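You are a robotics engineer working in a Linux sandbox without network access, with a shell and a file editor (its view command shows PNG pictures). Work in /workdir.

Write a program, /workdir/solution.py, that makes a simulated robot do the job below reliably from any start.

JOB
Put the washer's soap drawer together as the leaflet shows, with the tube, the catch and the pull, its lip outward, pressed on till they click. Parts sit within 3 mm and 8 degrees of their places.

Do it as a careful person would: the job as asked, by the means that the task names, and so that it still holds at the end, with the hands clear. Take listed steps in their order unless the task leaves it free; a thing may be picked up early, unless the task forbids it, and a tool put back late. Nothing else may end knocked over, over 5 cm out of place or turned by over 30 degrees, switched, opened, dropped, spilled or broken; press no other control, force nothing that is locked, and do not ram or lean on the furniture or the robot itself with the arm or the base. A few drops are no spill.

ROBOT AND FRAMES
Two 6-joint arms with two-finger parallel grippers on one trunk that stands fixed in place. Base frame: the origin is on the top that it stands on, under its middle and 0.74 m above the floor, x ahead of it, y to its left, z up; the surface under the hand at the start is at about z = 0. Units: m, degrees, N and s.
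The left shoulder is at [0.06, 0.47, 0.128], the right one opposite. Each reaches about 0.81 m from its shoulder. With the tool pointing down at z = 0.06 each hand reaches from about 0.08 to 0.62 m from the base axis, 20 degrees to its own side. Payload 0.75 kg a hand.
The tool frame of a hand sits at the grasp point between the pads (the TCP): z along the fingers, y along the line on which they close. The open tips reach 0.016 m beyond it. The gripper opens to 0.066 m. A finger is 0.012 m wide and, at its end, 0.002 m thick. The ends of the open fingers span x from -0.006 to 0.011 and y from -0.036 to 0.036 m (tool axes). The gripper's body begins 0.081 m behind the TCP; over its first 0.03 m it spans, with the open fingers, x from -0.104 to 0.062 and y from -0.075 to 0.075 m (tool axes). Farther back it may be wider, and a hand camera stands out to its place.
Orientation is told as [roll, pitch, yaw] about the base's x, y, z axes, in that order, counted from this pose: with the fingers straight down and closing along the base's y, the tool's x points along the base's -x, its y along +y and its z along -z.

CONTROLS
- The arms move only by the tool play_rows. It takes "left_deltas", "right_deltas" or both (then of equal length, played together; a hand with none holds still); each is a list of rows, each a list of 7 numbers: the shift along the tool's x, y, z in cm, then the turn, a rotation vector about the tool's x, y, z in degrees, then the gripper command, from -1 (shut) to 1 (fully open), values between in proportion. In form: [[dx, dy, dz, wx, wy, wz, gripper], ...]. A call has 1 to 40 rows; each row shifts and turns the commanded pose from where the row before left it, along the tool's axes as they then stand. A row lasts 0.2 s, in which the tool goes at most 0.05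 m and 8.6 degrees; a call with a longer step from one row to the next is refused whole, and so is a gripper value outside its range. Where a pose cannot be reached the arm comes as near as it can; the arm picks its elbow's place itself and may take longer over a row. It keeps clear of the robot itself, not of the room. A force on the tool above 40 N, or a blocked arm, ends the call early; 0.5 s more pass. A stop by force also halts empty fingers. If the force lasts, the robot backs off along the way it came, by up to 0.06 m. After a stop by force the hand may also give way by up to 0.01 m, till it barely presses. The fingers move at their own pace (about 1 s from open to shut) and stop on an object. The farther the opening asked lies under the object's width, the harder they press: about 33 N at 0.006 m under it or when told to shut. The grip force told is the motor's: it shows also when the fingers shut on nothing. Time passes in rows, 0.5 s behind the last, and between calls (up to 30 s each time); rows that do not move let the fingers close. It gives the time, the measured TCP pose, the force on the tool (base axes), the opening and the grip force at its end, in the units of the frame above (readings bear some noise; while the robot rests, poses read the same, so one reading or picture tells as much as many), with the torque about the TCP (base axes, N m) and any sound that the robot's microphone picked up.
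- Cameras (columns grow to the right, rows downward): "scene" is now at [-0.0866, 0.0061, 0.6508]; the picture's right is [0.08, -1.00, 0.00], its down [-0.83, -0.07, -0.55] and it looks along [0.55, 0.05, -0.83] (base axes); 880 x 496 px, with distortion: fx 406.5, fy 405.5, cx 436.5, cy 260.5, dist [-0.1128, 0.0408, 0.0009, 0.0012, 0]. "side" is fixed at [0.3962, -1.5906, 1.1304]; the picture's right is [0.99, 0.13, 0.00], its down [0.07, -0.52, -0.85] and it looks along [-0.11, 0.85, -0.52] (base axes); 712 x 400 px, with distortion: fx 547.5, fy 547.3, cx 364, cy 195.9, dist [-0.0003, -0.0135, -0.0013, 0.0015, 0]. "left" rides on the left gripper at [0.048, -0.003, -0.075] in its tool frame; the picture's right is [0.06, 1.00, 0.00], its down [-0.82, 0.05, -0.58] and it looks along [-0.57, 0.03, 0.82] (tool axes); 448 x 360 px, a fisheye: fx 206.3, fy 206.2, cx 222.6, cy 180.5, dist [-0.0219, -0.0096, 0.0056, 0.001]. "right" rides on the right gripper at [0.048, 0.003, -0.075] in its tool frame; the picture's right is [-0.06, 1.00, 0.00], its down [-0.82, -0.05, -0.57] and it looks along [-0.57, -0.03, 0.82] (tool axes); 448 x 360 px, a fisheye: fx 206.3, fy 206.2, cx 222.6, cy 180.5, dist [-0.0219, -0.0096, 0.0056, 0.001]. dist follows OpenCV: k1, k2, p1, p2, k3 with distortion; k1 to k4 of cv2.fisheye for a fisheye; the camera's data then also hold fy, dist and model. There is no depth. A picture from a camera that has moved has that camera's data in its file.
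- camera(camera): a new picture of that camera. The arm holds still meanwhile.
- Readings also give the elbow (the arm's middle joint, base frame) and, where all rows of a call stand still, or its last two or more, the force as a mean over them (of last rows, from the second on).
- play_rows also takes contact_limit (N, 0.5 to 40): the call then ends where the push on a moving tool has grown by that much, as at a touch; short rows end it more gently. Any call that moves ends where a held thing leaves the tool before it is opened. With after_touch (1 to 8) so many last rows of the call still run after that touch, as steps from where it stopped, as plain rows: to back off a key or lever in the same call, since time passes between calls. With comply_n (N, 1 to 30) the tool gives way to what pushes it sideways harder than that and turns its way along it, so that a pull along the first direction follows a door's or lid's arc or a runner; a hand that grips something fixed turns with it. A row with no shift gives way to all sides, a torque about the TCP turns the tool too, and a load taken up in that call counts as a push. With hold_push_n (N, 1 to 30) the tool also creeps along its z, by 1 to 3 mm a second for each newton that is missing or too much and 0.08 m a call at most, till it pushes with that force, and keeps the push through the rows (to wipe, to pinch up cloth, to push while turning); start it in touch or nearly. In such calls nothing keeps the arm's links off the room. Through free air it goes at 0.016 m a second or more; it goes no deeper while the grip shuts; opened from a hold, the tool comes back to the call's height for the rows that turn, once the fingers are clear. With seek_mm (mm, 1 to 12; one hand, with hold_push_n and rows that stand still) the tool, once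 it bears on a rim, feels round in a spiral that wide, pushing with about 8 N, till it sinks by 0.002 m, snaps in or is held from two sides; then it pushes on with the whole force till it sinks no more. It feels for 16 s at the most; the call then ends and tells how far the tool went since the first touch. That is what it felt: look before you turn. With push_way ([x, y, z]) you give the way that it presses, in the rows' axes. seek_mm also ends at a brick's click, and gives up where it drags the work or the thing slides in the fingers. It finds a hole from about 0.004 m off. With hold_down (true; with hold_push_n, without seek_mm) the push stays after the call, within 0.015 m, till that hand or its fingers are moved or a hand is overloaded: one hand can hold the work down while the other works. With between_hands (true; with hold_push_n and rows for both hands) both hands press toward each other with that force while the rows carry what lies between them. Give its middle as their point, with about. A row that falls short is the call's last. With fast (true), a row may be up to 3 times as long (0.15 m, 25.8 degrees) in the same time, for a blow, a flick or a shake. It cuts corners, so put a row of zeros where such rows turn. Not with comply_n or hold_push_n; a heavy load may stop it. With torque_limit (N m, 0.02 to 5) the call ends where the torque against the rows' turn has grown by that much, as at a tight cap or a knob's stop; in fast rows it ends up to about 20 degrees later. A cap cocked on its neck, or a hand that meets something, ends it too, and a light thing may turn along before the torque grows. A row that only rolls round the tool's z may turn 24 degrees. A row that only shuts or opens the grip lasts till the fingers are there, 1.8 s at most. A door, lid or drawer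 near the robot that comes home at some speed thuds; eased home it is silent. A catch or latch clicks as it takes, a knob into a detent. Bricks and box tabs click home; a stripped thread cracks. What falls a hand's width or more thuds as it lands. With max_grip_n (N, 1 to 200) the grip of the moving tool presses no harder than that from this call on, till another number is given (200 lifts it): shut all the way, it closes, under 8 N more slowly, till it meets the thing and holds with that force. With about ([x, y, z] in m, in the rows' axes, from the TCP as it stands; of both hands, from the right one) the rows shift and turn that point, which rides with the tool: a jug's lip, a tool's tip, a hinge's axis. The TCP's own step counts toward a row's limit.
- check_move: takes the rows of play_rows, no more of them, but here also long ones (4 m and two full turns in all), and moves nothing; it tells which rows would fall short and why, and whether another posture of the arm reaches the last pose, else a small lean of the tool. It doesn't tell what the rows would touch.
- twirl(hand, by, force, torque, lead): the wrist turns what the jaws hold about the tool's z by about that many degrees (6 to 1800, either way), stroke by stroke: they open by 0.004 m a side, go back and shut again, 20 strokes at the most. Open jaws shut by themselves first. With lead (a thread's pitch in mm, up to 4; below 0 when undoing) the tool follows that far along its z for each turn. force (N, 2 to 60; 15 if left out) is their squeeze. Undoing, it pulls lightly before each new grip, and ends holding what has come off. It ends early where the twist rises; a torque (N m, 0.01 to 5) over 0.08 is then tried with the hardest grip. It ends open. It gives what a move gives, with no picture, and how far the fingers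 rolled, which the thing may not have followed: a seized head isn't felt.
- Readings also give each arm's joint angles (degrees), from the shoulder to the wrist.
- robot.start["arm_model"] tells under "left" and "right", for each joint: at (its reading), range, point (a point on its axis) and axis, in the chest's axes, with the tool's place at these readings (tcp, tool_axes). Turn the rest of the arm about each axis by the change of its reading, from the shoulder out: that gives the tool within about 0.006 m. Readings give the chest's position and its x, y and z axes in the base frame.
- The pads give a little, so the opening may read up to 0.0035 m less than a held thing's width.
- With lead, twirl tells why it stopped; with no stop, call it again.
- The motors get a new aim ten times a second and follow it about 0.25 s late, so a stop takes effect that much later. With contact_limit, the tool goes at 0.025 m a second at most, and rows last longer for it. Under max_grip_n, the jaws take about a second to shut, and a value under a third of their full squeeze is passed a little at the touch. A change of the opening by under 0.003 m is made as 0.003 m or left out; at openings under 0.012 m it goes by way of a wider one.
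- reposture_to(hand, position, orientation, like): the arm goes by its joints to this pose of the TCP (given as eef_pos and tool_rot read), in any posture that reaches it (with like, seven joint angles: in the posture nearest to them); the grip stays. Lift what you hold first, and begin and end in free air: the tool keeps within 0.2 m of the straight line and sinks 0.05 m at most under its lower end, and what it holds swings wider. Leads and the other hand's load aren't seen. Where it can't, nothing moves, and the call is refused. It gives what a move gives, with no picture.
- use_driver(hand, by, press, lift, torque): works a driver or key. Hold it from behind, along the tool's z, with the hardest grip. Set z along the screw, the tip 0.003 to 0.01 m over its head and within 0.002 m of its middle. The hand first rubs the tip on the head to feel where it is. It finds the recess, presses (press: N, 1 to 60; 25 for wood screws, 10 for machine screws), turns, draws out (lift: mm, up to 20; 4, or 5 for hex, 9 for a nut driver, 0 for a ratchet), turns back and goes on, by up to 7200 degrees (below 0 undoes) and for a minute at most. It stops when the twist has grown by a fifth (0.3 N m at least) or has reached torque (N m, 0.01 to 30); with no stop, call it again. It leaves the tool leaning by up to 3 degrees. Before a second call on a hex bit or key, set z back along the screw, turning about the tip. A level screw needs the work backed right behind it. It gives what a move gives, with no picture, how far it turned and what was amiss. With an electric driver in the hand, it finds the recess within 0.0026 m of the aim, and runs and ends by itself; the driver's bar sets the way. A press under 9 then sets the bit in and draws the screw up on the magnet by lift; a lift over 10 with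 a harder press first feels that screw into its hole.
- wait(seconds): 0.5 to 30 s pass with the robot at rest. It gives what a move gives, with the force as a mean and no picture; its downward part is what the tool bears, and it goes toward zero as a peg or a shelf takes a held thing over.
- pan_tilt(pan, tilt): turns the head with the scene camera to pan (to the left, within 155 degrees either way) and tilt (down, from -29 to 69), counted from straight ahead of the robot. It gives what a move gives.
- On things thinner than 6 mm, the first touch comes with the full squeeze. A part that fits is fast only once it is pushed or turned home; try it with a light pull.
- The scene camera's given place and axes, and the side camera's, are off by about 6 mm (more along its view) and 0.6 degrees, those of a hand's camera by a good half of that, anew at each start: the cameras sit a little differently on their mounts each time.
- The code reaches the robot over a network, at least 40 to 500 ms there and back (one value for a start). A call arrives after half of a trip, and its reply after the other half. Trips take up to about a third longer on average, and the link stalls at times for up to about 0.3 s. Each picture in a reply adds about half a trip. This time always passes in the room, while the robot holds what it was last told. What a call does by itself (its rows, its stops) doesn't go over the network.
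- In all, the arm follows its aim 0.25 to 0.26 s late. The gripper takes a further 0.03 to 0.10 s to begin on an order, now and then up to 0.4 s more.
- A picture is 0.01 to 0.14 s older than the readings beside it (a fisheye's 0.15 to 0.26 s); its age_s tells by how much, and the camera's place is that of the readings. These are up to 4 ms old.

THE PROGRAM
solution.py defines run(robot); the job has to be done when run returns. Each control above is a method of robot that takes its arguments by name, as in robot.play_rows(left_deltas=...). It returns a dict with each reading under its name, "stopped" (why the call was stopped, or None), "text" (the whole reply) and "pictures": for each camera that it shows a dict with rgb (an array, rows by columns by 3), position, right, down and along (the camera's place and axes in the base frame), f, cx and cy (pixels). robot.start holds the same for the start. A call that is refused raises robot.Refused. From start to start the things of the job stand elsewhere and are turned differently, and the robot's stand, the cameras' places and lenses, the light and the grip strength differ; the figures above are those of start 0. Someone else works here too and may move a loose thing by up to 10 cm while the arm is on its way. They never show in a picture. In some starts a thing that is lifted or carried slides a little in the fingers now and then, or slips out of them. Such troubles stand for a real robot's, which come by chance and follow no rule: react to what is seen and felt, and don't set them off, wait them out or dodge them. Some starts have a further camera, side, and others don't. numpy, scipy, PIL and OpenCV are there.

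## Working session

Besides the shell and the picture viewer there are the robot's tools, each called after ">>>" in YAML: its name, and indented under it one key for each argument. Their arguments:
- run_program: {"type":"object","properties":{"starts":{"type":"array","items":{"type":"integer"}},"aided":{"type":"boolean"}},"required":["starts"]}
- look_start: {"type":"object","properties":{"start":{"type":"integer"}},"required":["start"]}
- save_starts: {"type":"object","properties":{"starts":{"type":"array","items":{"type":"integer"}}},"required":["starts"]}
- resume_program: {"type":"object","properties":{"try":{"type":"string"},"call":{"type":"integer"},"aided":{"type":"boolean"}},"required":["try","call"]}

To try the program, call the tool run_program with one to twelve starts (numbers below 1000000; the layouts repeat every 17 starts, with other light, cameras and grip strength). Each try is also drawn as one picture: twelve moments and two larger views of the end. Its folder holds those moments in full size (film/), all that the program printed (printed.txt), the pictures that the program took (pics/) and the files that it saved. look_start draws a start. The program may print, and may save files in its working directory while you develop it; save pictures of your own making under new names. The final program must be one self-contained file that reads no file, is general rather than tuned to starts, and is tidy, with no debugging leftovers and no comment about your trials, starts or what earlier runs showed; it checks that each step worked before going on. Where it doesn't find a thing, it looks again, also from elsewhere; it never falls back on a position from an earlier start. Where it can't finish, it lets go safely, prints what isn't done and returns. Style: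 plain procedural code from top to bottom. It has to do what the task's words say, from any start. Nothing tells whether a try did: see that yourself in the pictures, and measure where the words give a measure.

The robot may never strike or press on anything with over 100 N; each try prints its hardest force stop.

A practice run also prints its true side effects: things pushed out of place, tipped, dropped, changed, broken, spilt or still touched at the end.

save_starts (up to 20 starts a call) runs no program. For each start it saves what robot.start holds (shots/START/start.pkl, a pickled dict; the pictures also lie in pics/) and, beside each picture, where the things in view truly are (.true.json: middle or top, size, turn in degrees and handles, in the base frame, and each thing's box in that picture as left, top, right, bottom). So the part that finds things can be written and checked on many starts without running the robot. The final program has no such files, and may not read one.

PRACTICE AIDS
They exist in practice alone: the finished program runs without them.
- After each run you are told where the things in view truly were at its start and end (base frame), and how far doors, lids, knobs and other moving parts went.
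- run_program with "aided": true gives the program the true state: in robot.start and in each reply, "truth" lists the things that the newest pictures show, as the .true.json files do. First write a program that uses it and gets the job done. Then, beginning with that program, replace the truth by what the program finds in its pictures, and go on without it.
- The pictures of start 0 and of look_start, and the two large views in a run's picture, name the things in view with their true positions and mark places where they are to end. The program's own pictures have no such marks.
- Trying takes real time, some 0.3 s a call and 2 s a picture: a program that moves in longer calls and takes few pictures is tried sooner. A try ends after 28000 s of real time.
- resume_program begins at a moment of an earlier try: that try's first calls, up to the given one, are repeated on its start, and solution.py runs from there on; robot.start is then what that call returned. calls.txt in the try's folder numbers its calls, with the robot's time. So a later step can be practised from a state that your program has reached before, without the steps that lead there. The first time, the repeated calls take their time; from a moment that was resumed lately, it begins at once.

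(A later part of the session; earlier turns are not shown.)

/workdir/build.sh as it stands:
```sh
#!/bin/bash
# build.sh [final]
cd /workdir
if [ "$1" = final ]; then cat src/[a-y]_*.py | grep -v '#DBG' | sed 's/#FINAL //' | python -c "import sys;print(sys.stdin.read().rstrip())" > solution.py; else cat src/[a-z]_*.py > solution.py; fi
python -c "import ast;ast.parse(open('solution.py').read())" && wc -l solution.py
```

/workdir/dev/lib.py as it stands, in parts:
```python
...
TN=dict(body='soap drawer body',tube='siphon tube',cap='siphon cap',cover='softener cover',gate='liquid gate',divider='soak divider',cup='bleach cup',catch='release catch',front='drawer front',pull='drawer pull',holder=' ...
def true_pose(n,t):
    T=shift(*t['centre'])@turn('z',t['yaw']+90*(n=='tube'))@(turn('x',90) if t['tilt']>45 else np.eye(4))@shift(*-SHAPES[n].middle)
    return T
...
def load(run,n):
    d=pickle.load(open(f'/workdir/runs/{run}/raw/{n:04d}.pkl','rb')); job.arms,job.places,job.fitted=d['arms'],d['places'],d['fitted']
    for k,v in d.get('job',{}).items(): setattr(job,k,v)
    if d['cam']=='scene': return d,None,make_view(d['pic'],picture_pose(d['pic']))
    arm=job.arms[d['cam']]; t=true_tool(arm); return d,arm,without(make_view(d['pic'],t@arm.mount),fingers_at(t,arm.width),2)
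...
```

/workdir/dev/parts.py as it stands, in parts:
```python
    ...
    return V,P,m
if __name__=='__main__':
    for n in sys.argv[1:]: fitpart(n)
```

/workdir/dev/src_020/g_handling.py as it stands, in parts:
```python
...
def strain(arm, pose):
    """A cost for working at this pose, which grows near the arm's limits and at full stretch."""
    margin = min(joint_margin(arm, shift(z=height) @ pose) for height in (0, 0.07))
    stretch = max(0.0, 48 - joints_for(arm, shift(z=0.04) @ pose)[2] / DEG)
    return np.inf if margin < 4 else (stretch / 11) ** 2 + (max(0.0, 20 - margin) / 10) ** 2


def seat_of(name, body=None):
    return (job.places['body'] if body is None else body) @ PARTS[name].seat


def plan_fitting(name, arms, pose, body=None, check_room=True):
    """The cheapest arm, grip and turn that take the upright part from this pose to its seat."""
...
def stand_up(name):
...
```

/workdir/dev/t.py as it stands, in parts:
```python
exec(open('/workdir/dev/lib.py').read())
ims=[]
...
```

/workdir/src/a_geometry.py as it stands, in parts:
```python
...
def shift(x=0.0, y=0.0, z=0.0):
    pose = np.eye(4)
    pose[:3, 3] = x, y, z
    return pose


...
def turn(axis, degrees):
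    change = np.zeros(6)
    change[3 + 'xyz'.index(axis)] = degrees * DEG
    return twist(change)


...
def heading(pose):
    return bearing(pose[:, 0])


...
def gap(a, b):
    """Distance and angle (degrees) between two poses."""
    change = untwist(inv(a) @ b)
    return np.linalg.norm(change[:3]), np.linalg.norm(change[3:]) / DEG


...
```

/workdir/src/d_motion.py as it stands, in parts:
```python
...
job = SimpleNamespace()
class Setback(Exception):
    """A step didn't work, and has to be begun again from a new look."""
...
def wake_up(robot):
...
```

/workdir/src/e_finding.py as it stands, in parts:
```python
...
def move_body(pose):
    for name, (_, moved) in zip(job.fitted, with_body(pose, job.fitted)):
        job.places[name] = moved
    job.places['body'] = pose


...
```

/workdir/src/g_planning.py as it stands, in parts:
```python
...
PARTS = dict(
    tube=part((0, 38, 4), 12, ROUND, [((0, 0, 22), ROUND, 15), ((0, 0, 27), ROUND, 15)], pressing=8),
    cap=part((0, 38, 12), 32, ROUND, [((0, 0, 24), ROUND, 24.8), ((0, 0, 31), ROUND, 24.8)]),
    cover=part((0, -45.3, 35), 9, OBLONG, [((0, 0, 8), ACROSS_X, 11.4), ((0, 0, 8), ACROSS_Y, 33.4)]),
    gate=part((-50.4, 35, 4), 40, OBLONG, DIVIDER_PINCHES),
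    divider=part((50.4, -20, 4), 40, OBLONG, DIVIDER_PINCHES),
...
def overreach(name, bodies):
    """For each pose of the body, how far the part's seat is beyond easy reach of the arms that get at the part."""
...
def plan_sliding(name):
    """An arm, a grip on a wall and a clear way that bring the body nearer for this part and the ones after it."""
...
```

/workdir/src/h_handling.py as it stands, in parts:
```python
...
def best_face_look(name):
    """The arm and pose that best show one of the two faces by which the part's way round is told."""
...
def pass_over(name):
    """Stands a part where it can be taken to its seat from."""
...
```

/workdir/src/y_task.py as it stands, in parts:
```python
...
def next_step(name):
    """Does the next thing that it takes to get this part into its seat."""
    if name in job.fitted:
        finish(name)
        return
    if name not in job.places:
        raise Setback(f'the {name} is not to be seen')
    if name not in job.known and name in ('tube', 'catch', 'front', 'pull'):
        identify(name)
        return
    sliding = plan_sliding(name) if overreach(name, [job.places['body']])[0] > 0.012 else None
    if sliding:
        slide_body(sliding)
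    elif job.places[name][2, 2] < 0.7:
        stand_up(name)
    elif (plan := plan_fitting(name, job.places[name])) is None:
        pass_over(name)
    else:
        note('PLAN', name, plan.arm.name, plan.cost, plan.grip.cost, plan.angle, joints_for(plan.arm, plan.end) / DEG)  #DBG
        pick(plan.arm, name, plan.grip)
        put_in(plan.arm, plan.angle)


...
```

```bash
cd /workdir; cat > dev/plan.py <<'E'
exec(open('/workdir/dev/lib.py').read())
def note(*a): pass
def setup(k):
    st=pickle.load(open(f'/workdir/shots/{k}/start.pkl','rb')); wake_up(SimpleNamespace(start=st))
    T={}
    for f in glob.glob(f'/workdir/shots/{k}/pics/*.true.json'):
        for t in json.load(open(f))['things']: T[t['name']]=t
    for n in TN:
        if TN[n] in T: job.places[n]=true_pose(n,T[TN[n]])
    job.places['leaflet']=job.places['leaflet']
    if 'holder' not in job.places:
        g,d=job.places['gate'],job.places['divider']; job.places['holder']=shift(*((g+d)[:2,3]/2))@turn('z',heading(g))
    for a in job.arms.values(): a.calibrated=True
log=[]
def identify(name):
    job.known.add(name); l=best_face_look(name); log.append(f'id{-l.cost:.1f}')
def slide_body(p):
    d,a=gap(job.places['body'],p.end); log.append(f'SLIDE{p.arm.name[0]}({d*100:.0f},{a:.0f})'); move_body(p.end)
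def move_part(name,p):
    if p is None: raise Setback('no way')
    log.append(f"{'up' if p.end[2,2]>0.7>job.places[name][2,2] else 'MOVE'}{p.arm.name[0]}{p.cost:.1f}"); job.places[name]=p.end
_pf=plan_fitting
def pick(arm,name,grip): arm.n=name; arm.g=grip
def put_in(arm,angle):
    name=arm.n; end=seat_of(name)@turn('z',angle)@arm.g.pose
    log.append(f"{name}:{arm.name[0]}g{arm.g.cost:.1f}s{strain(arm,job.places[name]@arm.g.pose):.1f}/{strain(arm,end):.1f}|"); job.places[name]=seat_of(name)@turn('z',angle); job.fitted.append(name); job.done.add(name)
if __name__=='__main__':
  for k in (map(int,sys.argv[1:]) if sys.argv[1:] else range(17)):
    setup(k); log.clear(); t=time.time(); b0=job.places['body']
    try:
        for _ in range(40):
            todo=[n for n in PARTS if n not in job.done]
            if not todo: break
            next_step(todo[0])
    except Setback as e: log.append(f'FAIL {todo[0]} {e}')
    print(k,f'{time.time()-t:.0f}s',' '.join(log),np.array(gap(b0,job.places['body']))*[100,1],flush=True)
E
timeout 570 python dev/plan.py
```

```text
0 7s id6.0 SLIDEl(3,15) MOVEr1.5 upl2.4 tube:lg0.0s0.0/0.0| cap:rg0.0s0.0/0.1| cover:lg1.0s0.0/0.0| gate:lg0.0s0.0/0.0| divider:lg0.0s0.0/0.0| SLIDEl(6,15) cup:rg0.0s0.0/0.0| id4.4 MOVEr0.0 upr1.0 catch:rg0.0s0.0/0.0| id5.9 front:lg0.7s0.0/0.0| id6.0 pull:lg0.0s0.0/0.0| [ 8.75 30.  ]
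1 3s id5.8 MOVEl0.2 upl2.4 tube:lg0.0s0.0/0.0| cap:rg0.0s0.1/0.0| cover:rg0.0s0.0/0.0| gate:lg0.0s0.0/0.0| divider:lg0.0s0.0/0.0| cup:rg2.9s0.0/0.0| id6.0 upr3.4 catch:rg0.0s0.0/0.0| id5.9 front:lg0.0s0.0/0.0| id6.0 pull:lg0.0s0.0/0.0| [0. 0.]
2 8s id9.2 SLIDEl(7,15) upr2.8 tube:rg0.7s0.0/0.0| cap:rg0.7s0.0/0.0| cover:rg0.0s0.0/0.0| gate:lg0.0s0.0/0.0| divider:lg0.0s0.0/0.1| cup:rg0.0s0.0/0.3| id6.0 SLIDEl(8,0) upr1.0 catch:rg0.0s0.0/0.0| id5.9 front:lg0.0s0.0/0.0| id6.0 pull:lg0.0s0.0/0.0| [14.15 15.  ]
3 7s id9.2 upr1.2 tube:rg0.0s0.0/0.0| cap:rg0.0s0.0/0.0| cover:rg0.0s0.0/0.1| SLIDEr(8,15) gate:lg0.0s0.0/0.1| divider:lg0.0s0.0/0.0| SLIDEl(4,0) cup:rg0.0s0.0/0.0| id6.0 upr1.0 catch:rg0.0s0.0/0.0| id5.9 SLIDEl(3,45) MOVEl0.0 front:lg0.0s0.9/0.0| id4.3 pull:rg0.0s0.1/0.7| [ 9. 30.]
4 4s id9.2 upr2.0 tube:rg0.0s0.0/0.0| cap:rg0.0s0.3/0.0| cover:rg0.0s0.0/0.0| gate:lg0.0s0.0/0.0| SLIDEr(8,45) divider:lg0.0s0.0/0.0| cup:rg0.0s0.2/0.0| id7.4 upr1.3 catch:rg0.0s0.0/0.0| id5.9 front:lg0.0s0.0/0.0| id6.0 pull:lg0.0s0.0/0.5| [ 8.08 45.  ]
5 5s id6.0 MOVEr0.2 upr1.0 tube:rg0.0s0.0/0.0| cap:rg0.0s0.0/0.0| cover:rg0.0s0.0/0.0| gate:lg0.7s0.0/0.0| divider:lg0.0s0.0/0.0| cup:rg0.0s0.0/0.0| id6.0 upr1.9 catch:rg0.7s0.0/0.0| id5.9 front:lg0.0s0.0/2.2| id6.0 pull:lg0.7s0.0/0.0| [0. 0.]
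6 5s id4.5 SLIDEl(9,45) MOVEr0.2 upr1.5 tube:rg0.0s0.0/0.0| cap:rg0.0s0.0/0.1| cover:rg0.0s0.0/0.0| gate:lg0.0s0.0/0.0| divider:lg0.0s0.0/0.0| SLIDEl(8,0) cup:rg0.0s0.0/0.0| id6.0 upr0.9 catch:rg0.0s0.0/0.0| id5.9 SLIDEr(9,30) front:lg0.0s0.0/0.0| id6.0 pull:lg0.0s0.0/0.1| [ 6.18 75.  ]
7 5s id6.0 SLIDEl(8,15) MOVEr0.1 upr1.1 tube:rg0.0s0.0/0.0| cap:rg0.0s0.0/0.0| cover:rg0.0s0.0/0.1| gate:lg0.0s0.0/0.0| divider:lg0.0s0.0/0.0| SLIDEl(3,15) cup:rg0.0s0.0/0.0| id5.8 MOVEr0.3 upr1.1 catch:rg0.0s0.0/0.0| id5.9 front:lg0.0s0.0/0.0| id6.0 pull:lg0.0s0.1/0.1| [10.82 30.  ]
8 4s id9.2 upr1.0 tube:rg0.0s0.0/0.0| cap:rg0.0s0.0/0.0| cover:rg0.0s0.0/0.0| gate:lg0.0s0.0/0.2| divider:lg0.0s0.0/0.0| SLIDEl(5,30) cup:rg0.0s0.0/0.0| id6.0 MOVEr0.0 upr1.5 catch:rg0.0s0.0/0.0| id5.9 front:lg0.0s0.0/0.0| id6.0 pull:lg0.7s0.0/0.0| [ 4.5 30. ]
9 5s id9.2 upr1.4 tube:rg0.0s0.0/0.0| cap:rg0.0s0.0/0.0| SLIDEr(9,45) cover:rg0.0s0.0/0.0| SLIDEr(3,15) gate:lg2.9s0.0/0.0| divider:lg0.0s0.0/0.0| cup:rg0.0s0.0/0.0| id6.7 upr1.8 catch:rg0.0s0.0/0.0| id5.9 front:lg0.0s0.5/0.0| id6.0 pull:lg0.0s0.0/0.1| [ 9.49 30.  ]
10 6s id6.0 MOVEr0.0 upr1.1 tube:rg0.0s0.0/0.0| cap:rg0.0s0.0/0.0| cover:rg0.0s0.0/0.0| gate:lg0.0s0.0/0.0| SLIDEr(9,0) divider:lg0.0s0.0/0.0| SLIDEl(5,45) cup:rg0.0s0.0/0.1| id6.0 SLIDEl(5,15) MOVEr0.1 upr2.3 catch:rg0.0s0.0/0.0| id5.9 front:lg0.0s0.0/0.0| id6.0 MOVEl0.0 pull:lg0.0s1.8/0.0| [ 7.65 60.  ]
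11 4s id9.2 SLIDEl(2,45) upr1.3 tube:rg0.0s0.0/0.0| cap:rg0.0s0.0/0.0| cover:rg0.0s0.0/0.0| gate:lg0.0s0.0/0.0| divider:lg0.0s0.0/0.1| cup:rg0.7s0.0/0.0| id6.0 SLIDEl(1,0) MOVEr0.1 upr1.5 catch:rg0.0s0.0/0.0| id5.9 front:lg0.0s0.0/0.0| id6.0 pull:lg0.0s0.0/0.0| [ 2.12 45.  ]
12 4s id6.0 SLIDEl(5,45) MOVEr0.2 upr3.0 tube:rg0.0s0.0/0.2| cap:rg0.0s0.0/0.3| SLIDEl(8,15) cover:rg0.0s0.0/0.0| SLIDEr(6,15) gate:lg0.0s0.0/0.0| divider:lg0.0s0.0/0.0| cup:rg0.0s0.0/0.0| id6.6 upr1.3 catch:rg0.0s0.0/0.0| id5.9 front:lg0.0s0.0/0.0| id6.0 pull:lg0.0s0.0/0.0| [ 3. 45.]
13 5s id9.2 upr1.5 tube:rg0.0s0.0/0.0| cap:rg0.0s0.0/0.0| cover:rg0.0s0.0/0.0| gate:lg0.0s0.0/0.0| SLIDEr(2,0) divider:lg0.0s0.0/0.1| cup:rg0.0s0.0/0.0| id4.9 MOVEl1.5 upl2.0 catch:lg0.0s0.0/0.0| id5.9 front:lg0.0s0.0/0.0| id6.0 pull:lg0.0s0.0/0.0| [2.12 0.  ]
14 4s id9.2 SLIDEl(8,15) upr1.7 tube:rg0.0s0.0/0.0| cap:rg0.0s0.0/0.0| cover:rg0.0s0.0/0.0| gate:lg0.0s0.0/0.2| divider:lg0.0s0.0/0.0| cup:rg0.0s0.0/0.2| id6.0 MOVEr0.1 upr1.8 catch:rg0.0s0.0/0.0| id5.9 front:lg0.0s0.7/0.0| id5.8 pull:lg0.0s0.0/0.0| [ 8.08 15.  ]
15 4s id6.0 MOVEr0.0 upr0.9 tube:rg0.0s0.0/0.0| cap:rg0.7s0.0/0.0| cover:rg0.0s0.0/0.0| SLIDEl(3,0) gate:lg0.0s0.0/0.0| divider:lg0.0s0.0/0.0| SLIDEl(3,30) cup:rg0.0s0.0/0.0| id6.0 upr1.0 catch:rg0.0s0.0/0.0| id5.9 MOVEl0.0 front:lg0.0s2.0/0.0| id6.0 MOVEl0.1 pull:lg0.0s0.3/0.0| [ 0. 30.]
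16 5s id6.0 MOVEr0.2 upr1.6 tube:rg0.0s0.0/0.0| cap:rg0.0s0.0/0.0| cover:rg0.0s0.0/0.0| SLIDEr(7,0) gate:lg0.0s0.0/0.0| SLIDEr(3,15) divider:lg0.0s0.0/0.2| cup:rg0.0s0.0/0.0| id6.0 upr1.7 catch:rg0.0s0.0/0.0| id5.9 front:lg0.0s0.0/0.0| id5.8 pull:lg0.0s0.0/0.0| [ 9.6 15. ]
```

```bash
cd /workdir; python - <<'E'
def sub(f,a,b):
    s=open(f).read(); assert s.count(a)>=1,(f,a); open(f,'w').write(s.replace(a,b,1))
sub('src/y_task.py',"""    sliding = plan_sliding(name) if overreach(name, [job.places['body']])[0] > 0.012 else None
    if sliding:
        slide_body(sliding)
    elif job.places[name][2, 2] < 0.7:
        stand_up(name)
    elif (plan := plan_fitting(name, job.places[name])) is None:
        pass_over(name)
""","""    upright = job.places[name][2, 2] > 0.7
    plan = plan_fitting(name, job.places[name]) if upright else None
    awkward = upright and (plan is None or plan.cost > 2.5)
    sliding = plan_sliding(name) if overreach(name, [job.places['body']])[0] > (0.005 if awkward else 0.035) else None
    if sliding:
        slide_body(sliding)
    elif not upright:
        stand_up(name)
    elif plan is None:
        pass_over(name)
""")
E
./build.sh; timeout 500 python dev/plan.py | sed 's/id[0-9.]* //g; s/[a-z]*:[lr]g0.0s0.[0-3]\/0.[0-3]| //g'
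```

```text
1720 solution.py
0 5s SLIDEl(3,15) MOVEr1.5 upl2.4 cover:lg1.0s0.0/0.0| SLIDEl(6,15) MOVEr0.0 upr1.0 front:lg0.7s0.0/0.0| [ 8.75 30.  ]
1 3s MOVEl0.2 upl2.4 cup:rg2.9s0.0/0.0| upr3.4 [0. 0.]
2 6s SLIDEl(7,15) upr2.8 tube:rg0.7s0.0/0.0| cap:rg0.7s0.0/0.0| SLIDEl(8,0) upr1.0 [14.15 15.  ]
3 5s upr1.2 SLIDEr(8,15) cup:rg0.7s0.0/0.0| upr1.0 SLIDEl(7,45) SLIDEl(2,15) front:lg0.0s0.0/1.2| [10.92 45.  ]
4 3s upr2.0 SLIDEr(8,45) upr1.3 pull:lg0.0s0.0/0.5| [ 8.08 45.  ]
5 4s MOVEr0.2 upr1.0 gate:lg0.7s0.0/0.0| upr1.9 catch:rg0.7s0.0/0.0| SLIDEl(6,45) [ 6. 45.]
6 5s SLIDEl(9,45) MOVEr0.2 upr1.5 SLIDEl(8,0) upr0.9 SLIDEr(9,30) [ 6.18 75.  ]
7 4s SLIDEl(8,15) MOVEr0.1 upr1.1 SLIDEl(3,15) MOVEr0.3 upr1.1 [10.82 30.  ]
8 3s upr1.0 cup:rg0.7s0.0/0.0| MOVEr0.0 upr1.5 SLIDEl(2,30) pull:lg0.7s0.0/0.0| [ 2.12 30.  ]
9 4s upr1.4 cover:rg0.7s0.4/0.0| SLIDEr(8,30) gate:lg0.7s0.0/0.0| SLIDEl(5,15) upr1.8 SLIDEr(6,45) front:lg0.0s0.5/0.0| [10.61 30.  ]
10 7s MOVEr0.0 upr1.1 SLIDEr(9,0) SLIDEl(5,45) SLIDEl(5,15) MOVEr0.1 upr2.3 MOVEl0.0 pull:lg0.0s1.8/0.0| [ 7.65 60.  ]
11 3s upr1.3 tube:rg0.0s0.0/0.4| cap:rg0.0s0.0/0.6| divider:lg0.7s0.0/0.0| cup:rg0.7s0.0/0.0| SLIDEl(2,45) MOVEr0.1 upr1.5 [ 2.12 45.  ]
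12 6s SLIDEl(5,45) MOVEr0.2 upr3.0 SLIDEl(8,15) SLIDEr(6,15) upr1.3 [ 3. 45.]
13 4s upr1.5 divider:lg0.7s0.0/0.0| MOVEl1.5 upl2.0 catch:lg0.7s0.0/0.0| [0. 0.]
14 4s upr1.7 tube:rg0.7s0.0/0.0| cap:rg0.7s0.0/0.0| SLIDEl(8,15) MOVEr0.1 upr1.8 front:lg0.0s0.7/0.0| [ 8.08 15.  ]
15 3s MOVEr0.0 upr0.9 cap:rg0.7s0.0/0.0| gate:lg0.7s0.0/0.0| cup:rg0.0s0.0/0.7| upr1.1 front:lg0.7s0.0/0.0| pull:lg0.7s0.0/0.1| [0. 0.]
16 4s MOVEr0.2 upr1.6 SLIDEr(7,0) SLIDEr(3,15) upr1.7 [ 9.6 15. ]
```

>>> run_program:
  starts: [0,3,8,12]
  aided: true

```text
start 0: the program ran to its end; ended at 1085 s after 665 calls; force stops 0; side effects: none; picture: runs/021_start0/film.png
truly, at the start (base frame, m): soap drawer body middle [0.274, 0.077, 0.022], turned 94.0 degrees; siphon cap middle [0.365, -0.229, 0.022], turned 48.0 degrees; softener cover middle [0.112, 0.013, 0.012], turned 8.0 degrees; liquid gate middle [0.349, 0.26, 0.033], turned -122.0 degrees; soak divider middle [0.395, 0.231, 0.033], turned -122.0 degrees; bleach cup middle [0.081, -0.255, 0.027], turned 88.0 degrees; drawer front middle [0.205, 0.278, 0.032], turned -76.0 degrees; siphon tube middle [0.426, -0.038, 0.008], turned 58.0 degrees; release catch middle [0.292, -0.064, 0.008], turned -63.0 degrees; drawer pull middle [0.378, 0.441, 0.007], turned -127.0 degrees; divider holder middle [0.372, 0.246, 0.011], turned -122.0 degrees; soap drawer leaflet middle [0.589, 0.029, 0.133], turned -94.0 degrees
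truly, at the end (base frame, m): soap drawer body middle [0.223, 0.034, 0.022], turned 126.0 degrees; siphon cap middle [0.195, 0.014, 0.034], turned 111.0 degrees; softener cover middle [0.262, 0.064, 0.047], turned -54.0 degrees; liquid gate middle [0.228, -0.024, 0.032], turned -53.0 degrees; soak divider middle [0.213, 0.09, 0.032], turned -54.0 degrees; bleach cup middle [0.155, 0.046, 0.031], turned 126.0 degrees; drawer front middle [0.297, 0.089, 0.032], turned 126.0 degrees; siphon tube middle [0.196, 0.015, 0.024], turned 157.0 degrees; release catch middle [0.155, -0.015, 0.044], turned -55.0 degrees; drawer pull middle [0.299, 0.09, 0.063], turned 126.0 degrees; divider holder middle [0.37, 0.247, 0.011], turned -121.0 degrees
WRONG WAY tube
The drawer is together.
real 988 cpu 72 calls 665

start 3: the program ran to its end; ended at 461 s after 255 calls; force stops 0; side effects: none; picture: runs/021_start3/film.png
truly, at the start (base frame, m): soap drawer body middle [0.32, -0.039, 0.022], turned 91.0 degrees; siphon cap middle [0.33, -0.376, 0.022], turned -31.0 degrees; softener cover middle [0.382, -0.281, 0.012], turned -133.0 degrees; liquid gate middle [0.346, 0.13, 0.033], turned -99.0 degrees; soak divider middle [0.399, 0.121, 0.033], turned -99.0 degrees; bleach cup middle [0.219, -0.253, 0.027], turned 120.0 degrees; drawer front middle [0.232, 0.197, 0.032], turned -73.0 degrees; siphon tube middle [0.19, -0.171, 0.008], turned 144.0 degrees; release catch middle [0.47, -0.354, 0.008], turned 9.0 degrees; drawer pull middle [0.122, 0.069, 0.007], turned -92.0 degrees; divider holder middle [0.372, 0.126, 0.011], turned -99.0 degrees; soap drawer leaflet middle [0.587, -0.063, 0.133], turned -88.0 degrees
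truly, at the end (base frame, m): soap drawer body middle [0.32, -0.039, 0.022], turned 91.0 degrees; siphon cap middle [0.287, -0.039, 0.034], turned 44.0 degrees; softener cover middle [0.369, -0.038, 0.047], turned -89.0 degrees; liquid gate middle [0.346, 0.13, 0.033], turned -99.0 degrees; soak divider middle [0.399, 0.121, 0.033], turned -99.0 degrees; bleach cup middle [0.219, -0.253, 0.027], turned 120.0 degrees; drawer front middle [0.232, 0.197, 0.032], turned -73.0 degrees; siphon tube middle [0.286, -0.039, 0.024], turned 70.0 degrees; release catch middle [0.47, -0.354, 0.008], turned 9.0 degrees; drawer pull middle [0.122, 0.069, 0.007], turned -92.0 degrees; divider holder middle [0.372, 0.126, 0.011], turned -99.0 degrees
Setback: gate the gate is not to be seen
Setback: gate the gate is not to be seen
Setback: gate the gate is not to be seen
Setback: gate the gate is not to be seen
Not done: gate divider cup catch front pull
real 422 cpu 91 calls 255

start 8: the program ran to its end; ended at 1008 s after 560 calls; force stops 0; side effects: none; picture: runs/021_start8/film.png
truly, at the start (base frame, m): soap drawer body middle [0.259, -0.006, 0.022], turned 67.0 degrees; siphon cap middle [0.139, -0.176, 0.022], turned 83.0 degrees; softener cover middle [0.176, -0.283, 0.012], turned -160.0 degrees; liquid gate middle [0.25, 0.177, 0.033], turned -70.0 degrees; soak divider middle [0.3, 0.196, 0.033], turned -70.0 degrees; bleach cup middle [0.074, -0.143, 0.027], turned -37.0 degrees; drawer front middle [0.175, 0.257, 0.032], turned -100.0 degrees; siphon tube middle [0.255, -0.222, 0.008], turned 140.0 degrees; release catch middle [0.374, -0.168, 0.008], turned 72.0 degrees; drawer pull middle [0.033, 0.128, 0.007], turned 41.0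 degrees; divider holder middle [0.275, 0.186, 0.011], turned -70.0 degrees; soap drawer leaflet middle [0.531, 0.088, 0.133], turned -98.0 degrees
truly, at the end (base frame, m): soap drawer body middle [0.235, -0.005, 0.022], turned 97.0 degrees; siphon cap middle [0.201, -0.008, 0.034], turned 124.0 degrees; softener cover middle [0.283, 0.001, 0.047], turned -83.0 degrees; liquid gate middle [0.21, -0.059, 0.032], turned -83.0 degrees; soak divider middle [0.254, 0.047, 0.032], turned -83.0 degrees; bleach cup middle [0.182, 0.039, 0.031], turned -83.0 degrees; drawer front middle [0.326, 0.005, 0.032], turned 97.0 degrees; siphon tube middle [0.201, -0.009, 0.024], turned 36.0 degrees; release catch middle [0.152, -0.014, 0.044], turned -84.0 degrees; drawer pull middle [0.329, 0.005, 0.063], turned 97.0 degrees; divider holder middle [0.275, 0.187, 0.011], turned -70.0 degrees
WRONG WAY catch
The drawer is together.
real 922 cpu 50 calls 560

start 12: the program ran to its end; ended at 1291 s after 691 calls; force stops 0; side effects: none; picture: runs/021_start12/film.png
truly, at the start (base frame, m): soap drawer body middle [0.3, 0.067, 0.022], turned -95.0 degrees; siphon cap middle [0.178, -0.264, 0.022], turned 57.0 degrees; softener cover middle [0.401, -0.129, 0.012], turned 26.0 degrees; liquid gate middle [0.355, 0.265, 0.033], turned -126.0 degrees; soak divider middle [0.399, 0.234, 0.033], turned -126.0 degrees; bleach cup middle [0.12, -0.006, 0.027], turned 47.0 degrees; drawer front middle [0.131, 0.203, 0.032], turned -89.0 degrees; siphon tube middle [0.271, -0.099, 0.008], turned 56.0 degrees; release catch middle [0.257, -0.207, 0.008], turned 89.0 degrees; drawer pull middle [0.391, 0.409, 0.007], turned 137.0 degrees; divider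 holder middle [0.377, 0.249, 0.011], turned -126.0 degrees; soap drawer leaflet middle [0.6, 0.002, 0.133], turned -86.0 degrees
truly, at the end (base frame, m): soap drawer body middle [0.281, 0.056, 0.022], turned 176.0 degrees; siphon cap middle [0.279, 0.024, 0.034], turned -6.0 degrees; softener cover middle [0.285, 0.105, 0.047], turned -4.0 degrees; liquid gate middle [0.329, 0.023, 0.032], turned 177.0 degrees; soak divider middle [0.233, 0.084, 0.032], turned 176.0 degrees; bleach cup middle [0.228, 0.012, 0.031], turned -3.0 degrees; drawer front middle [0.287, 0.148, 0.032], turned 176.0 degrees; siphon tube middle [0.279, 0.023, 0.024], turned -64.0 degrees; release catch middle [0.276, -0.027, 0.044], turned -3.0 degrees; drawer pull middle [0.287, 0.151, 0.063], turned 177.0 degrees; divider holder middle [0.37, 0.252, 0.011], turned -122.0 degrees
WRONG WAY tube
Setback: cover the cover is not where it was
WRONG WAY pull
The drawer is together.
real 1153 cpu 69 calls 691
```

View /workdir/runs/021_start8/film.png

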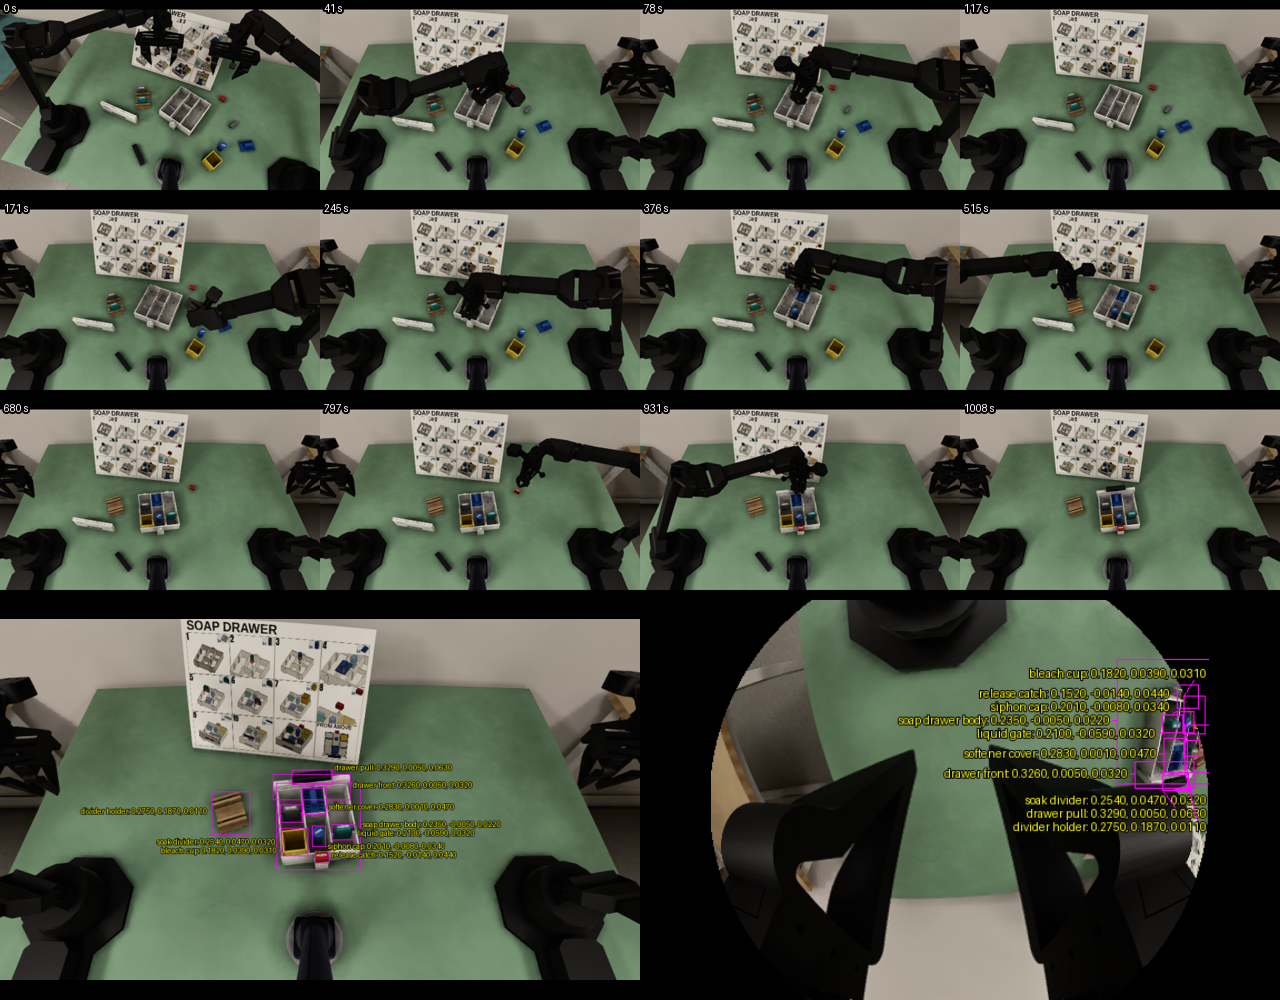

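```bash
cd /workdir; cat > dev/s.sh <<'E'
#!/bin/bash
# s.sh pattern runs... : grep notes
p=$1; shift
for r in "$@"; do echo "== $r"; grep -hE "$p" $r/notes.txt | sed 's/  */ /g; s/\[ /[/g; s/ body \[.*//' | cut -c1-${W:-170}; done
E
chmod +x dev/s.sh; dev/s.sh "peck|SETBACK|REPLY|HOLD CH|PRESS ON|seated|VERDICT|opening" runs/021_start{0,8,12}
```

```text
== runs/021_start0
[58 139s] opening tube True 0.55 18.11 TRUE reversed 1.00
[58 139s] VERDICT tube -1.00
[89 200s] opening tube True 0.51 55.34 TRUE reversed 0.30
[113 237s] HOLD CHANGED
[113 237s] opening tube True 0.64 53.56 TRUE reversed 0.00
[137 272s] opening tube True 0.53 49.75 TRUE reversed 0.00
[163 314s] opening tube False 0.45 29.26 TRUE reversed -0.00
[190 368s] opening tube False 0.49 39.08 TRUE reversed 1.00
[211 396s] peck 10.54 [-1.66 0.5 13.54 0.08 0.53 0.28] [-1.6 -0.2 12.5] TRUE [-2.55 38.57] z[0.015, 0.056] tilt 1 yaw 31.0
[228 418s] peck 0.36 [-1.14 -0.42 3.36 0.07 0.34 0.22] [-1. 1.4 8.2] TRUE [-0.67 37.88] z[0.005, 0.046] tilt 2 yaw 31.0
[232 422s] REPLY play_rows ['heard: snap']
[264 472s] peck -1.24 [0.18 0.16 21.76 -0.16 0.05 -0.35] [0. 1.5 -0.1] TRUE [0.61 38.48] z[0.034, 0.078] tilt 0 yaw -16.0
[278 494s] shown 60 seated cap 0.94
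[278 494s] seated cap [0.42 0.28 0.66] 1.02 0.94 0.71 TRUE [-0.33 38.82] z[0.012, 0.056] tilt 0 yaw -16.0
[307 538s] peck 2.02 [0.2 -0.1 2.02 0.15 -0.07 0.19] [0.5 1.3 12.7] TRUE [-0.7 -44.05] z[0.035, 0.06] tilt 1 yaw -180.0
[315 548s] shown 69 seated cover 0.78
[315 548s] seated cover [0.54 0.43 0.65] 1.48 0.78 0.69 TRUE [0.24 -44.39] z[0.035, 0.059] tilt 0 yaw -180.0
[343 589s] peck -0.03 [0.28 0.19 30.97 -0.15 -0.01 -0.15] [-0.5 -0.4 0.3] TRUE [-49.46 35.42] z[0.035, 0.091] tilt 1 yaw -179.0
[359 612s] shown 78 seated gate 0.97
[359 612s] seated gate [-0.35 0.29 3.12] 1.03 0.97 0.96 TRUE [-49.46 35.42] z[0.004, 0.06] tilt 0 yaw -180.0
[361 618s] shown 80 seated gate 0.83
[361 618s] seated gate [0.55 0.17 0.69] 1.87 0.83 0.85 TRUE [-49.46 35.42] z[0.004, 0.06] tilt 0 yaw -180.0
[390 663s] peck 0.32 [-0.23 -0.28 31.32 -0.01 0.04 -0.02] [-0.8 -1.8 0.7] TRUE [50.91 -19.2 ] z[0.036, 0.093] tilt 1 yaw -180.0
[404 679s] shown 89 seated divider 0.90
[404 679s] seated divider [-0.4 -0.35 -1.3 ] 0.92 0.90 0.82 TRUE [49.97 -18.86] z[0.004, 0.06] tilt 0 yaw -180.0
[465 771s] peck -1.00 [0.51 -0.43 30. -0.32 -0.24 -0.24] [0.7 0.3 0.1] TRUE [49.9 51.21] z[0.032, 0.087] tilt 1 yaw 0.0
[480 793s] shown 100 seated cup 0.99
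[480 793s] seated cup [-0.26 0.03 0.74] 0.46 0.99 0.99 TRUE [49.68 52.61] z[0.004, 0.058] tilt 0 yaw 0.0
[485 806s] opening catch True 1.33 60.88 TRUE reversed -1.00
[485 806s] VERDICT catch 1.00
[499 829s] opening catch False 1.01 136.73 TRUE reversed 1.00
[523 870s] opening catch False 1.46 56.17 TRUE reversed 1.00
[548 911s] opening catch False 1.29 112.52 TRUE reversed 1.00
[563 931s] peck 0.12 [-0.29 -0.67 1.12 -0.45 0.22 -0.35] [-0.1 0.7 1.2] TRUE [0.33 88.46] z[0.036, 0.056] tilt 0 yaw -181.0
[572 940s] REPLY play_rows ['heard: snap']
[580 958s] opening front True 0.95 127.70 TRUE reversed -1.00
[580 958s] VERDICT front 1.00
[614 1009s] peck -0.77 [0.76 -0.17 30.23 -0.01 0.19 0.01] [0. -0.5 0.7] TRUE [0.78 -86.15] z[0.031, 0.096] tilt 1 yaw 0.0
[624 1022s] shown 129 seated front 0.82
[624 1022s] seated front [-0.04 0.67 0.33] 1.49 0.82 0.87 TRUE [0.19 -86.96] z[0.0, 0.063] tilt 0 yaw 0.0
[628 1031s] VERDICT pull 1.00
[658 1075s] REPLY play_rows ['heard: snap']
[659 1076s] peck 1.12 [-0.02 0.14 0.12 -0.08 0.32 0.19] [-0.5 0.4 12.3] TRUE [0.63 -89.75] z[0.056, 0.07] tilt 1 yaw 0.0
== runs/021_start8
[59 136s] opening tube True 0.59 10.30 TRUE reversed -1.00
[59 136s] VERDICT tube 1.00
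[78 173s] opening tube False 0.43 29.85 TRUE reversed -1.00
[80 180s] HOLD CHANGED
[103 221s] opening tube False 0.50 14.71 TRUE reversed 1.00
[119 244s] peck -0.75 [0.01 0.31 2.25 -0.09 0.02 0.08] [0.4 0.9 2.9] TRUE [-0.73 38.26] z[0.005, 0.046] tilt 1 yaw -60.0
[126 252s] REPLY play_rows ['heard: snap']
[161 310s] peck -0.87 [0.02 0.4 22.13 0.08 -0.13 0.12] [-0.1 0.8 1.1] TRUE [-0.73 38.26] z[0.034, 0.079] tilt 3 yaw 27.0
[175 333s] shown 42 seated cap 0.82
[175 333s] seated cap [-0.2 0.5 -0.46] 0.32 0.82 0.71 TRUE [0.59 37.75] z[0.012, 0.056] tilt 0 yaw 27.0
[215 398s] peck 1.71 [0.56 0.1 1.71 -0.33 -0.61 -0.04] [0.1 -1.1 12.2] TRUE [0.03 -44.59] z[0.035, 0.06] tilt 1 yaw -180.0
[223 412s] shown 51 seated cover 0.89
[223 412s] seated cover [-0.08 -0.47 7.14] 1.98 0.75 0.89 TRUE [0.03 -44.59] z[0.035, 0.059] tilt 0 yaw -180.0
[225 418s] shown 53 seated cover 0.72
[225 418s] seated cover [-0.61 0.52 0.87] 2.83 0.72 0.69 TRUE [0.03 -44.59] z[0.035, 0.059] tilt 0 yaw -180.0
[256 471s] peck -1.36 [0.27 -0.47 29.64 -0.32 0.14 0.06] [-0.6 -0.5 0.4] TRUE [-49.67 35.08] z[0.035, 0.092] tilt 0 yaw -180.0
[270 494s] shown 62 seated gate 0.82
[270 494s] seated gate [0.41 0.04 -0.54] 1.14 0.82 0.82 TRUE [-50.58 34.67] z[0.004, 0.06] tilt 0 yaw -179.0
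[306 553s] peck -1.03 [0.24 -0.02 29.97 -0.02 0.12 0.12] [0.9 -1. 1.5] TRUE [49.97 -19.08] z[0.034, 0.091] tilt 1 yaw -179.0
[320 571s] shown 71 seated divider 0.71
[320 571s] seated divider [-0.22 0.9 1.16] 1.61 0.71 0.49 TRUE [50.38 -19.99] z[0.004, 0.06] tilt 1 yaw -179.0
[368 660s] peck -1.25 [0.15 0.13 29.75 0.02 0.12 0.13] [0.1 -0.1 1.1] TRUE [50.29 52.66] z[0.032, 0.087] tilt 1 yaw -179.0
[383 685s] shown 82 seated cup 0.98
[383 685s] seated cup [-1. -0.45 -0.08] 0.29 0.98 0.98 TRUE [49.3 52.76] z[0.004, 0.058] tilt 0 yaw -179.0
[388 700s] opening catch True 0.70 42.93 TRUE reversed 1.00
[388 700s] VERDICT catch -1.00
[401 727s] opening catch True 0.88 93.61 TRUE reversed 1.00
[425 767s] opening catch False 1.52 30.95 TRUE reversed 1.00
[450 816s] opening catch False 1.31 111.89 TRUE reversed 1.00
[465 839s] peck 0.43 [0.33 -0.41 1.43 -0.14 0.04 -0.05] [-0.7 -0.5 3.2] TRUE [-0.27 88.14] z[0.035, 0.055] tilt 1 yaw -180.0
[473 848s] REPLY play_rows ['heard: snap']
[481 868s] opening front False 0.04 80.62 TRUE reversed -1.00
[481 868s] VERDICT front 1.00
[510 923s] peck 0.03 [-0.27 -0.08 31.03 0.16 0.03 -0.05] [-0.2 0. 0.3] TRUE [-0.17 -87.01] z[0.031, 0.097] tilt 1 yaw 0.0
[520 936s] shown 111 seated front 0.95
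[520 936s] seated front [-0.6 -0.2 -1.63] 1.61 0.95 0.95 TRUE [-0.17 -87.01] z[0.0, 0.063] tilt 0 yaw 0.0
[524 947s] VERDICT pull 1.00
[553 996s] peck 1.95 [-0.88 -1.12 0.95 -0.33 0.18 0.24] [-0.8 0.8 6.2] TRUE [-1.65 -90.86] z[0.057, 0.072] tilt 1 yaw 0.0
[554 997s] REPLY play_rows ['heard: snap']
== runs/021_start12
[59 148s] opening tube False 0.35 13.18 TRUE reversed 1.00
[59 148s] VERDICT tube -1.00
[88 211s] HOLD CHANGED
[88 211s] opening tube True 0.74 111.14 TRUE reversed 0.80
[116 262s] opening tube False 0.42 33.71 TRUE reversed 0.40
[143 312s] opening tube False 0.43 28.40 TRUE reversed 1.00
[158 336s] peck -0.78 [0.12 -0.27 2.22 0.18 -0.09 -0.19] [-0.9 -1.1 1.7] TRUE [-0.2 37.95] z[0.005, 0.045] tilt 1 yaw 119.0
[166 346s] REPLY play_rows ['heard: snap']
[207 415s] peck -1.84 [0.18 -0.41 21.16 -0.19 0.27 0.05] [0.5 0.2 0.7] TRUE [1.21 38.05] z[0.034, 0.078] tilt 0 yaw 176.0
[221 440s] shown 48 seated cap 0.89
[221 440s] seated cap [0.88 -0.26 0.41] 0.32 0.89 0.88 TRUE [1.21 38.05] z[0.012, 0.056] tilt 0 yaw 177.0
[241 485s] SETBACK the cover is not where it was
[274 548s] peck 0.88 [0.13 -0.99 0.88 -0.33 0.28 0.08] [1.1 1.4 11.2] TRUE [0.5 -45.44] z[0.035, 0.059] tilt 0 yaw -180.0
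[283 566s] shown 62 seated cover 0.84
[283 566s] seated cover [0.45 -1.69 6.71] 1.78 0.84 0.76 TRUE [0.5 -45.44] z[0.035, 0.059] tilt 0 yaw -180.0
[285 572s] shown 64 seated cover 0.79
[285 572s] seated cover [0.17 -0.16 4.52] 1.05 0.79 0.77 TRUE [0.5 -45.44] z[0.035, 0.059] tilt 0 yaw -180.0
[285 572s] PRESS ON TOP cover left 0.00
[309 610s] shown 67 seated cover 0.87
[309 610s] seated cover [-0.04 -1.43 5.93] 1.47 0.87 0.75 TRUE [-0.57 -44.51] z[0.035, 0.059] tilt 0 yaw -180.0
[311 616s] shown 69 seated cover 0.67
[311 616s] seated cover [-0.31 -0.22 4.35] 0.76 0.67 0.67 TRUE [-0.57 -44.51] z[0.035, 0.059] tilt 0 yaw -180.0
[311 616s] PRESS ON TOP cover left 0.00
[331 649s] shown 72 seated cover 0.84
[331 649s] seated cover [-0.02 -1.08 4.77] 1.80 0.84 0.75 TRUE [-0.57 -44.51] z[0.035, 0.059] tilt 0 yaw -180.0
[333 655s] shown 74 seated cover 0.70
[333 655s] seated cover [-0.24 1.93 0.17] 1.31 0.70 0.72 TRUE [-0.57 -44.51] z[0.035, 0.059] tilt 0 yaw -180.0
[384 743s] peck -1.48 [-0.2 -0.24 29.52 0.19 0.18 0.11] [1.3 -0.4 1.1] TRUE [-50.71 36.04] z[0.034, 0.09] tilt 0 yaw 0.0
[397 762s] shown 85 seated gate 0.79
[397 762s] seated gate [0.85 0.35 -0.21] 1.17 0.79 0.42 TRUE [-50.25 35.22] z[0.004, 0.06] tilt 0 yaw 1.0
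[417 798s] HOLD CHANGED
[424 808s] peck 10.16 [-0.94 1.37 41.16 0.19 0.32 0.19] [-0.7 1.7 12.1] TRUE [47.77 -19.08] z[0.042, 0.1] tilt 2 yaw 1.0
[430 818s] HOLD CHANGED
[453 851s] peck -0.74 [0.44 -0.44 30.26 0.17 -0.03 -0.08] [0.4 -0.5 1.2] TRUE [49.84 -19.93] z[0.035, 0.091] tilt 0 yaw 0.0
[467 872s] shown 98 seated divider 0.79
[467 872s] seated divider [-0.06 -0.19 -0.13] 0.64 0.79 0.60 TRUE [49.84 -19.93] z[0.004, 0.06] tilt 0 yaw 0.0
[501 934s] peck -1.07 [0.13 0.22 29.93 0.08 -0.13 0.29] [1.7 1.5 1. ] TRUE [51.57 52.41] z[0.033, 0.087] tilt 0 yaw -180.0
[517 960s] shown 107 seated cup 0.93
[517 960s] seated cup [0.71 -0.14 0.61] 0.38 0.93 0.91 TRUE [50.57 52.36] z[0.004, 0.058] tilt 0 yaw -180.0
[523 981s] opening catch True 0.28 36.47 TRUE reversed 1.00
[523 981s] VERDICT catch 1.00
[538 1013s] opening catch False 1.38 53.05 TRUE reversed 1.00
[564 1061s] opening catch False 1.26 132.33 TRUE reversed 1.00
[584 1092s] peck 0.22 [0.03 -0.51 1.22 -0.06 0.17 -0.04] [0.2 1.7 5.8] TRUE [-0.87 88.79] z[0.035, 0.055] tilt 1 yaw -179.0
[591 1100s] REPLY play_rows ['heard: snap']
[599 1121s] opening front False 0.08 90.99 TRUE reversed -1.00
[599 1121s] VERDICT front 1.00
[628 1178s] peck -0.13 [0.2 0.42 30.87 0.01 0.02 0.02] [1. -0.9 0.9] TRUE [0.43 -87.54] z[0.032, 0.096] tilt 1 yaw 0.0
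[638 1193s] shown 132 seated front 0.94
[638 1193s] seated front [0.32 0.05 -1.71] 0.99 0.94 0.94 TRUE [-1.18 -87.54] z[0.0, 0.063] tilt 0 yaw 0.0
[642 1206s] VERDICT pull -1.00
[685 1281s] REPLY play_rows ['heard: snap']
[685 1281s] peck -0.22 [0.17 0.37 -1.22 0.08 0.03 0.1 ] [-0.2 0.1 5.6] TRUE [0.57 -89.54] z[0.056, 0.07] tilt 1 yaw 1.0
```

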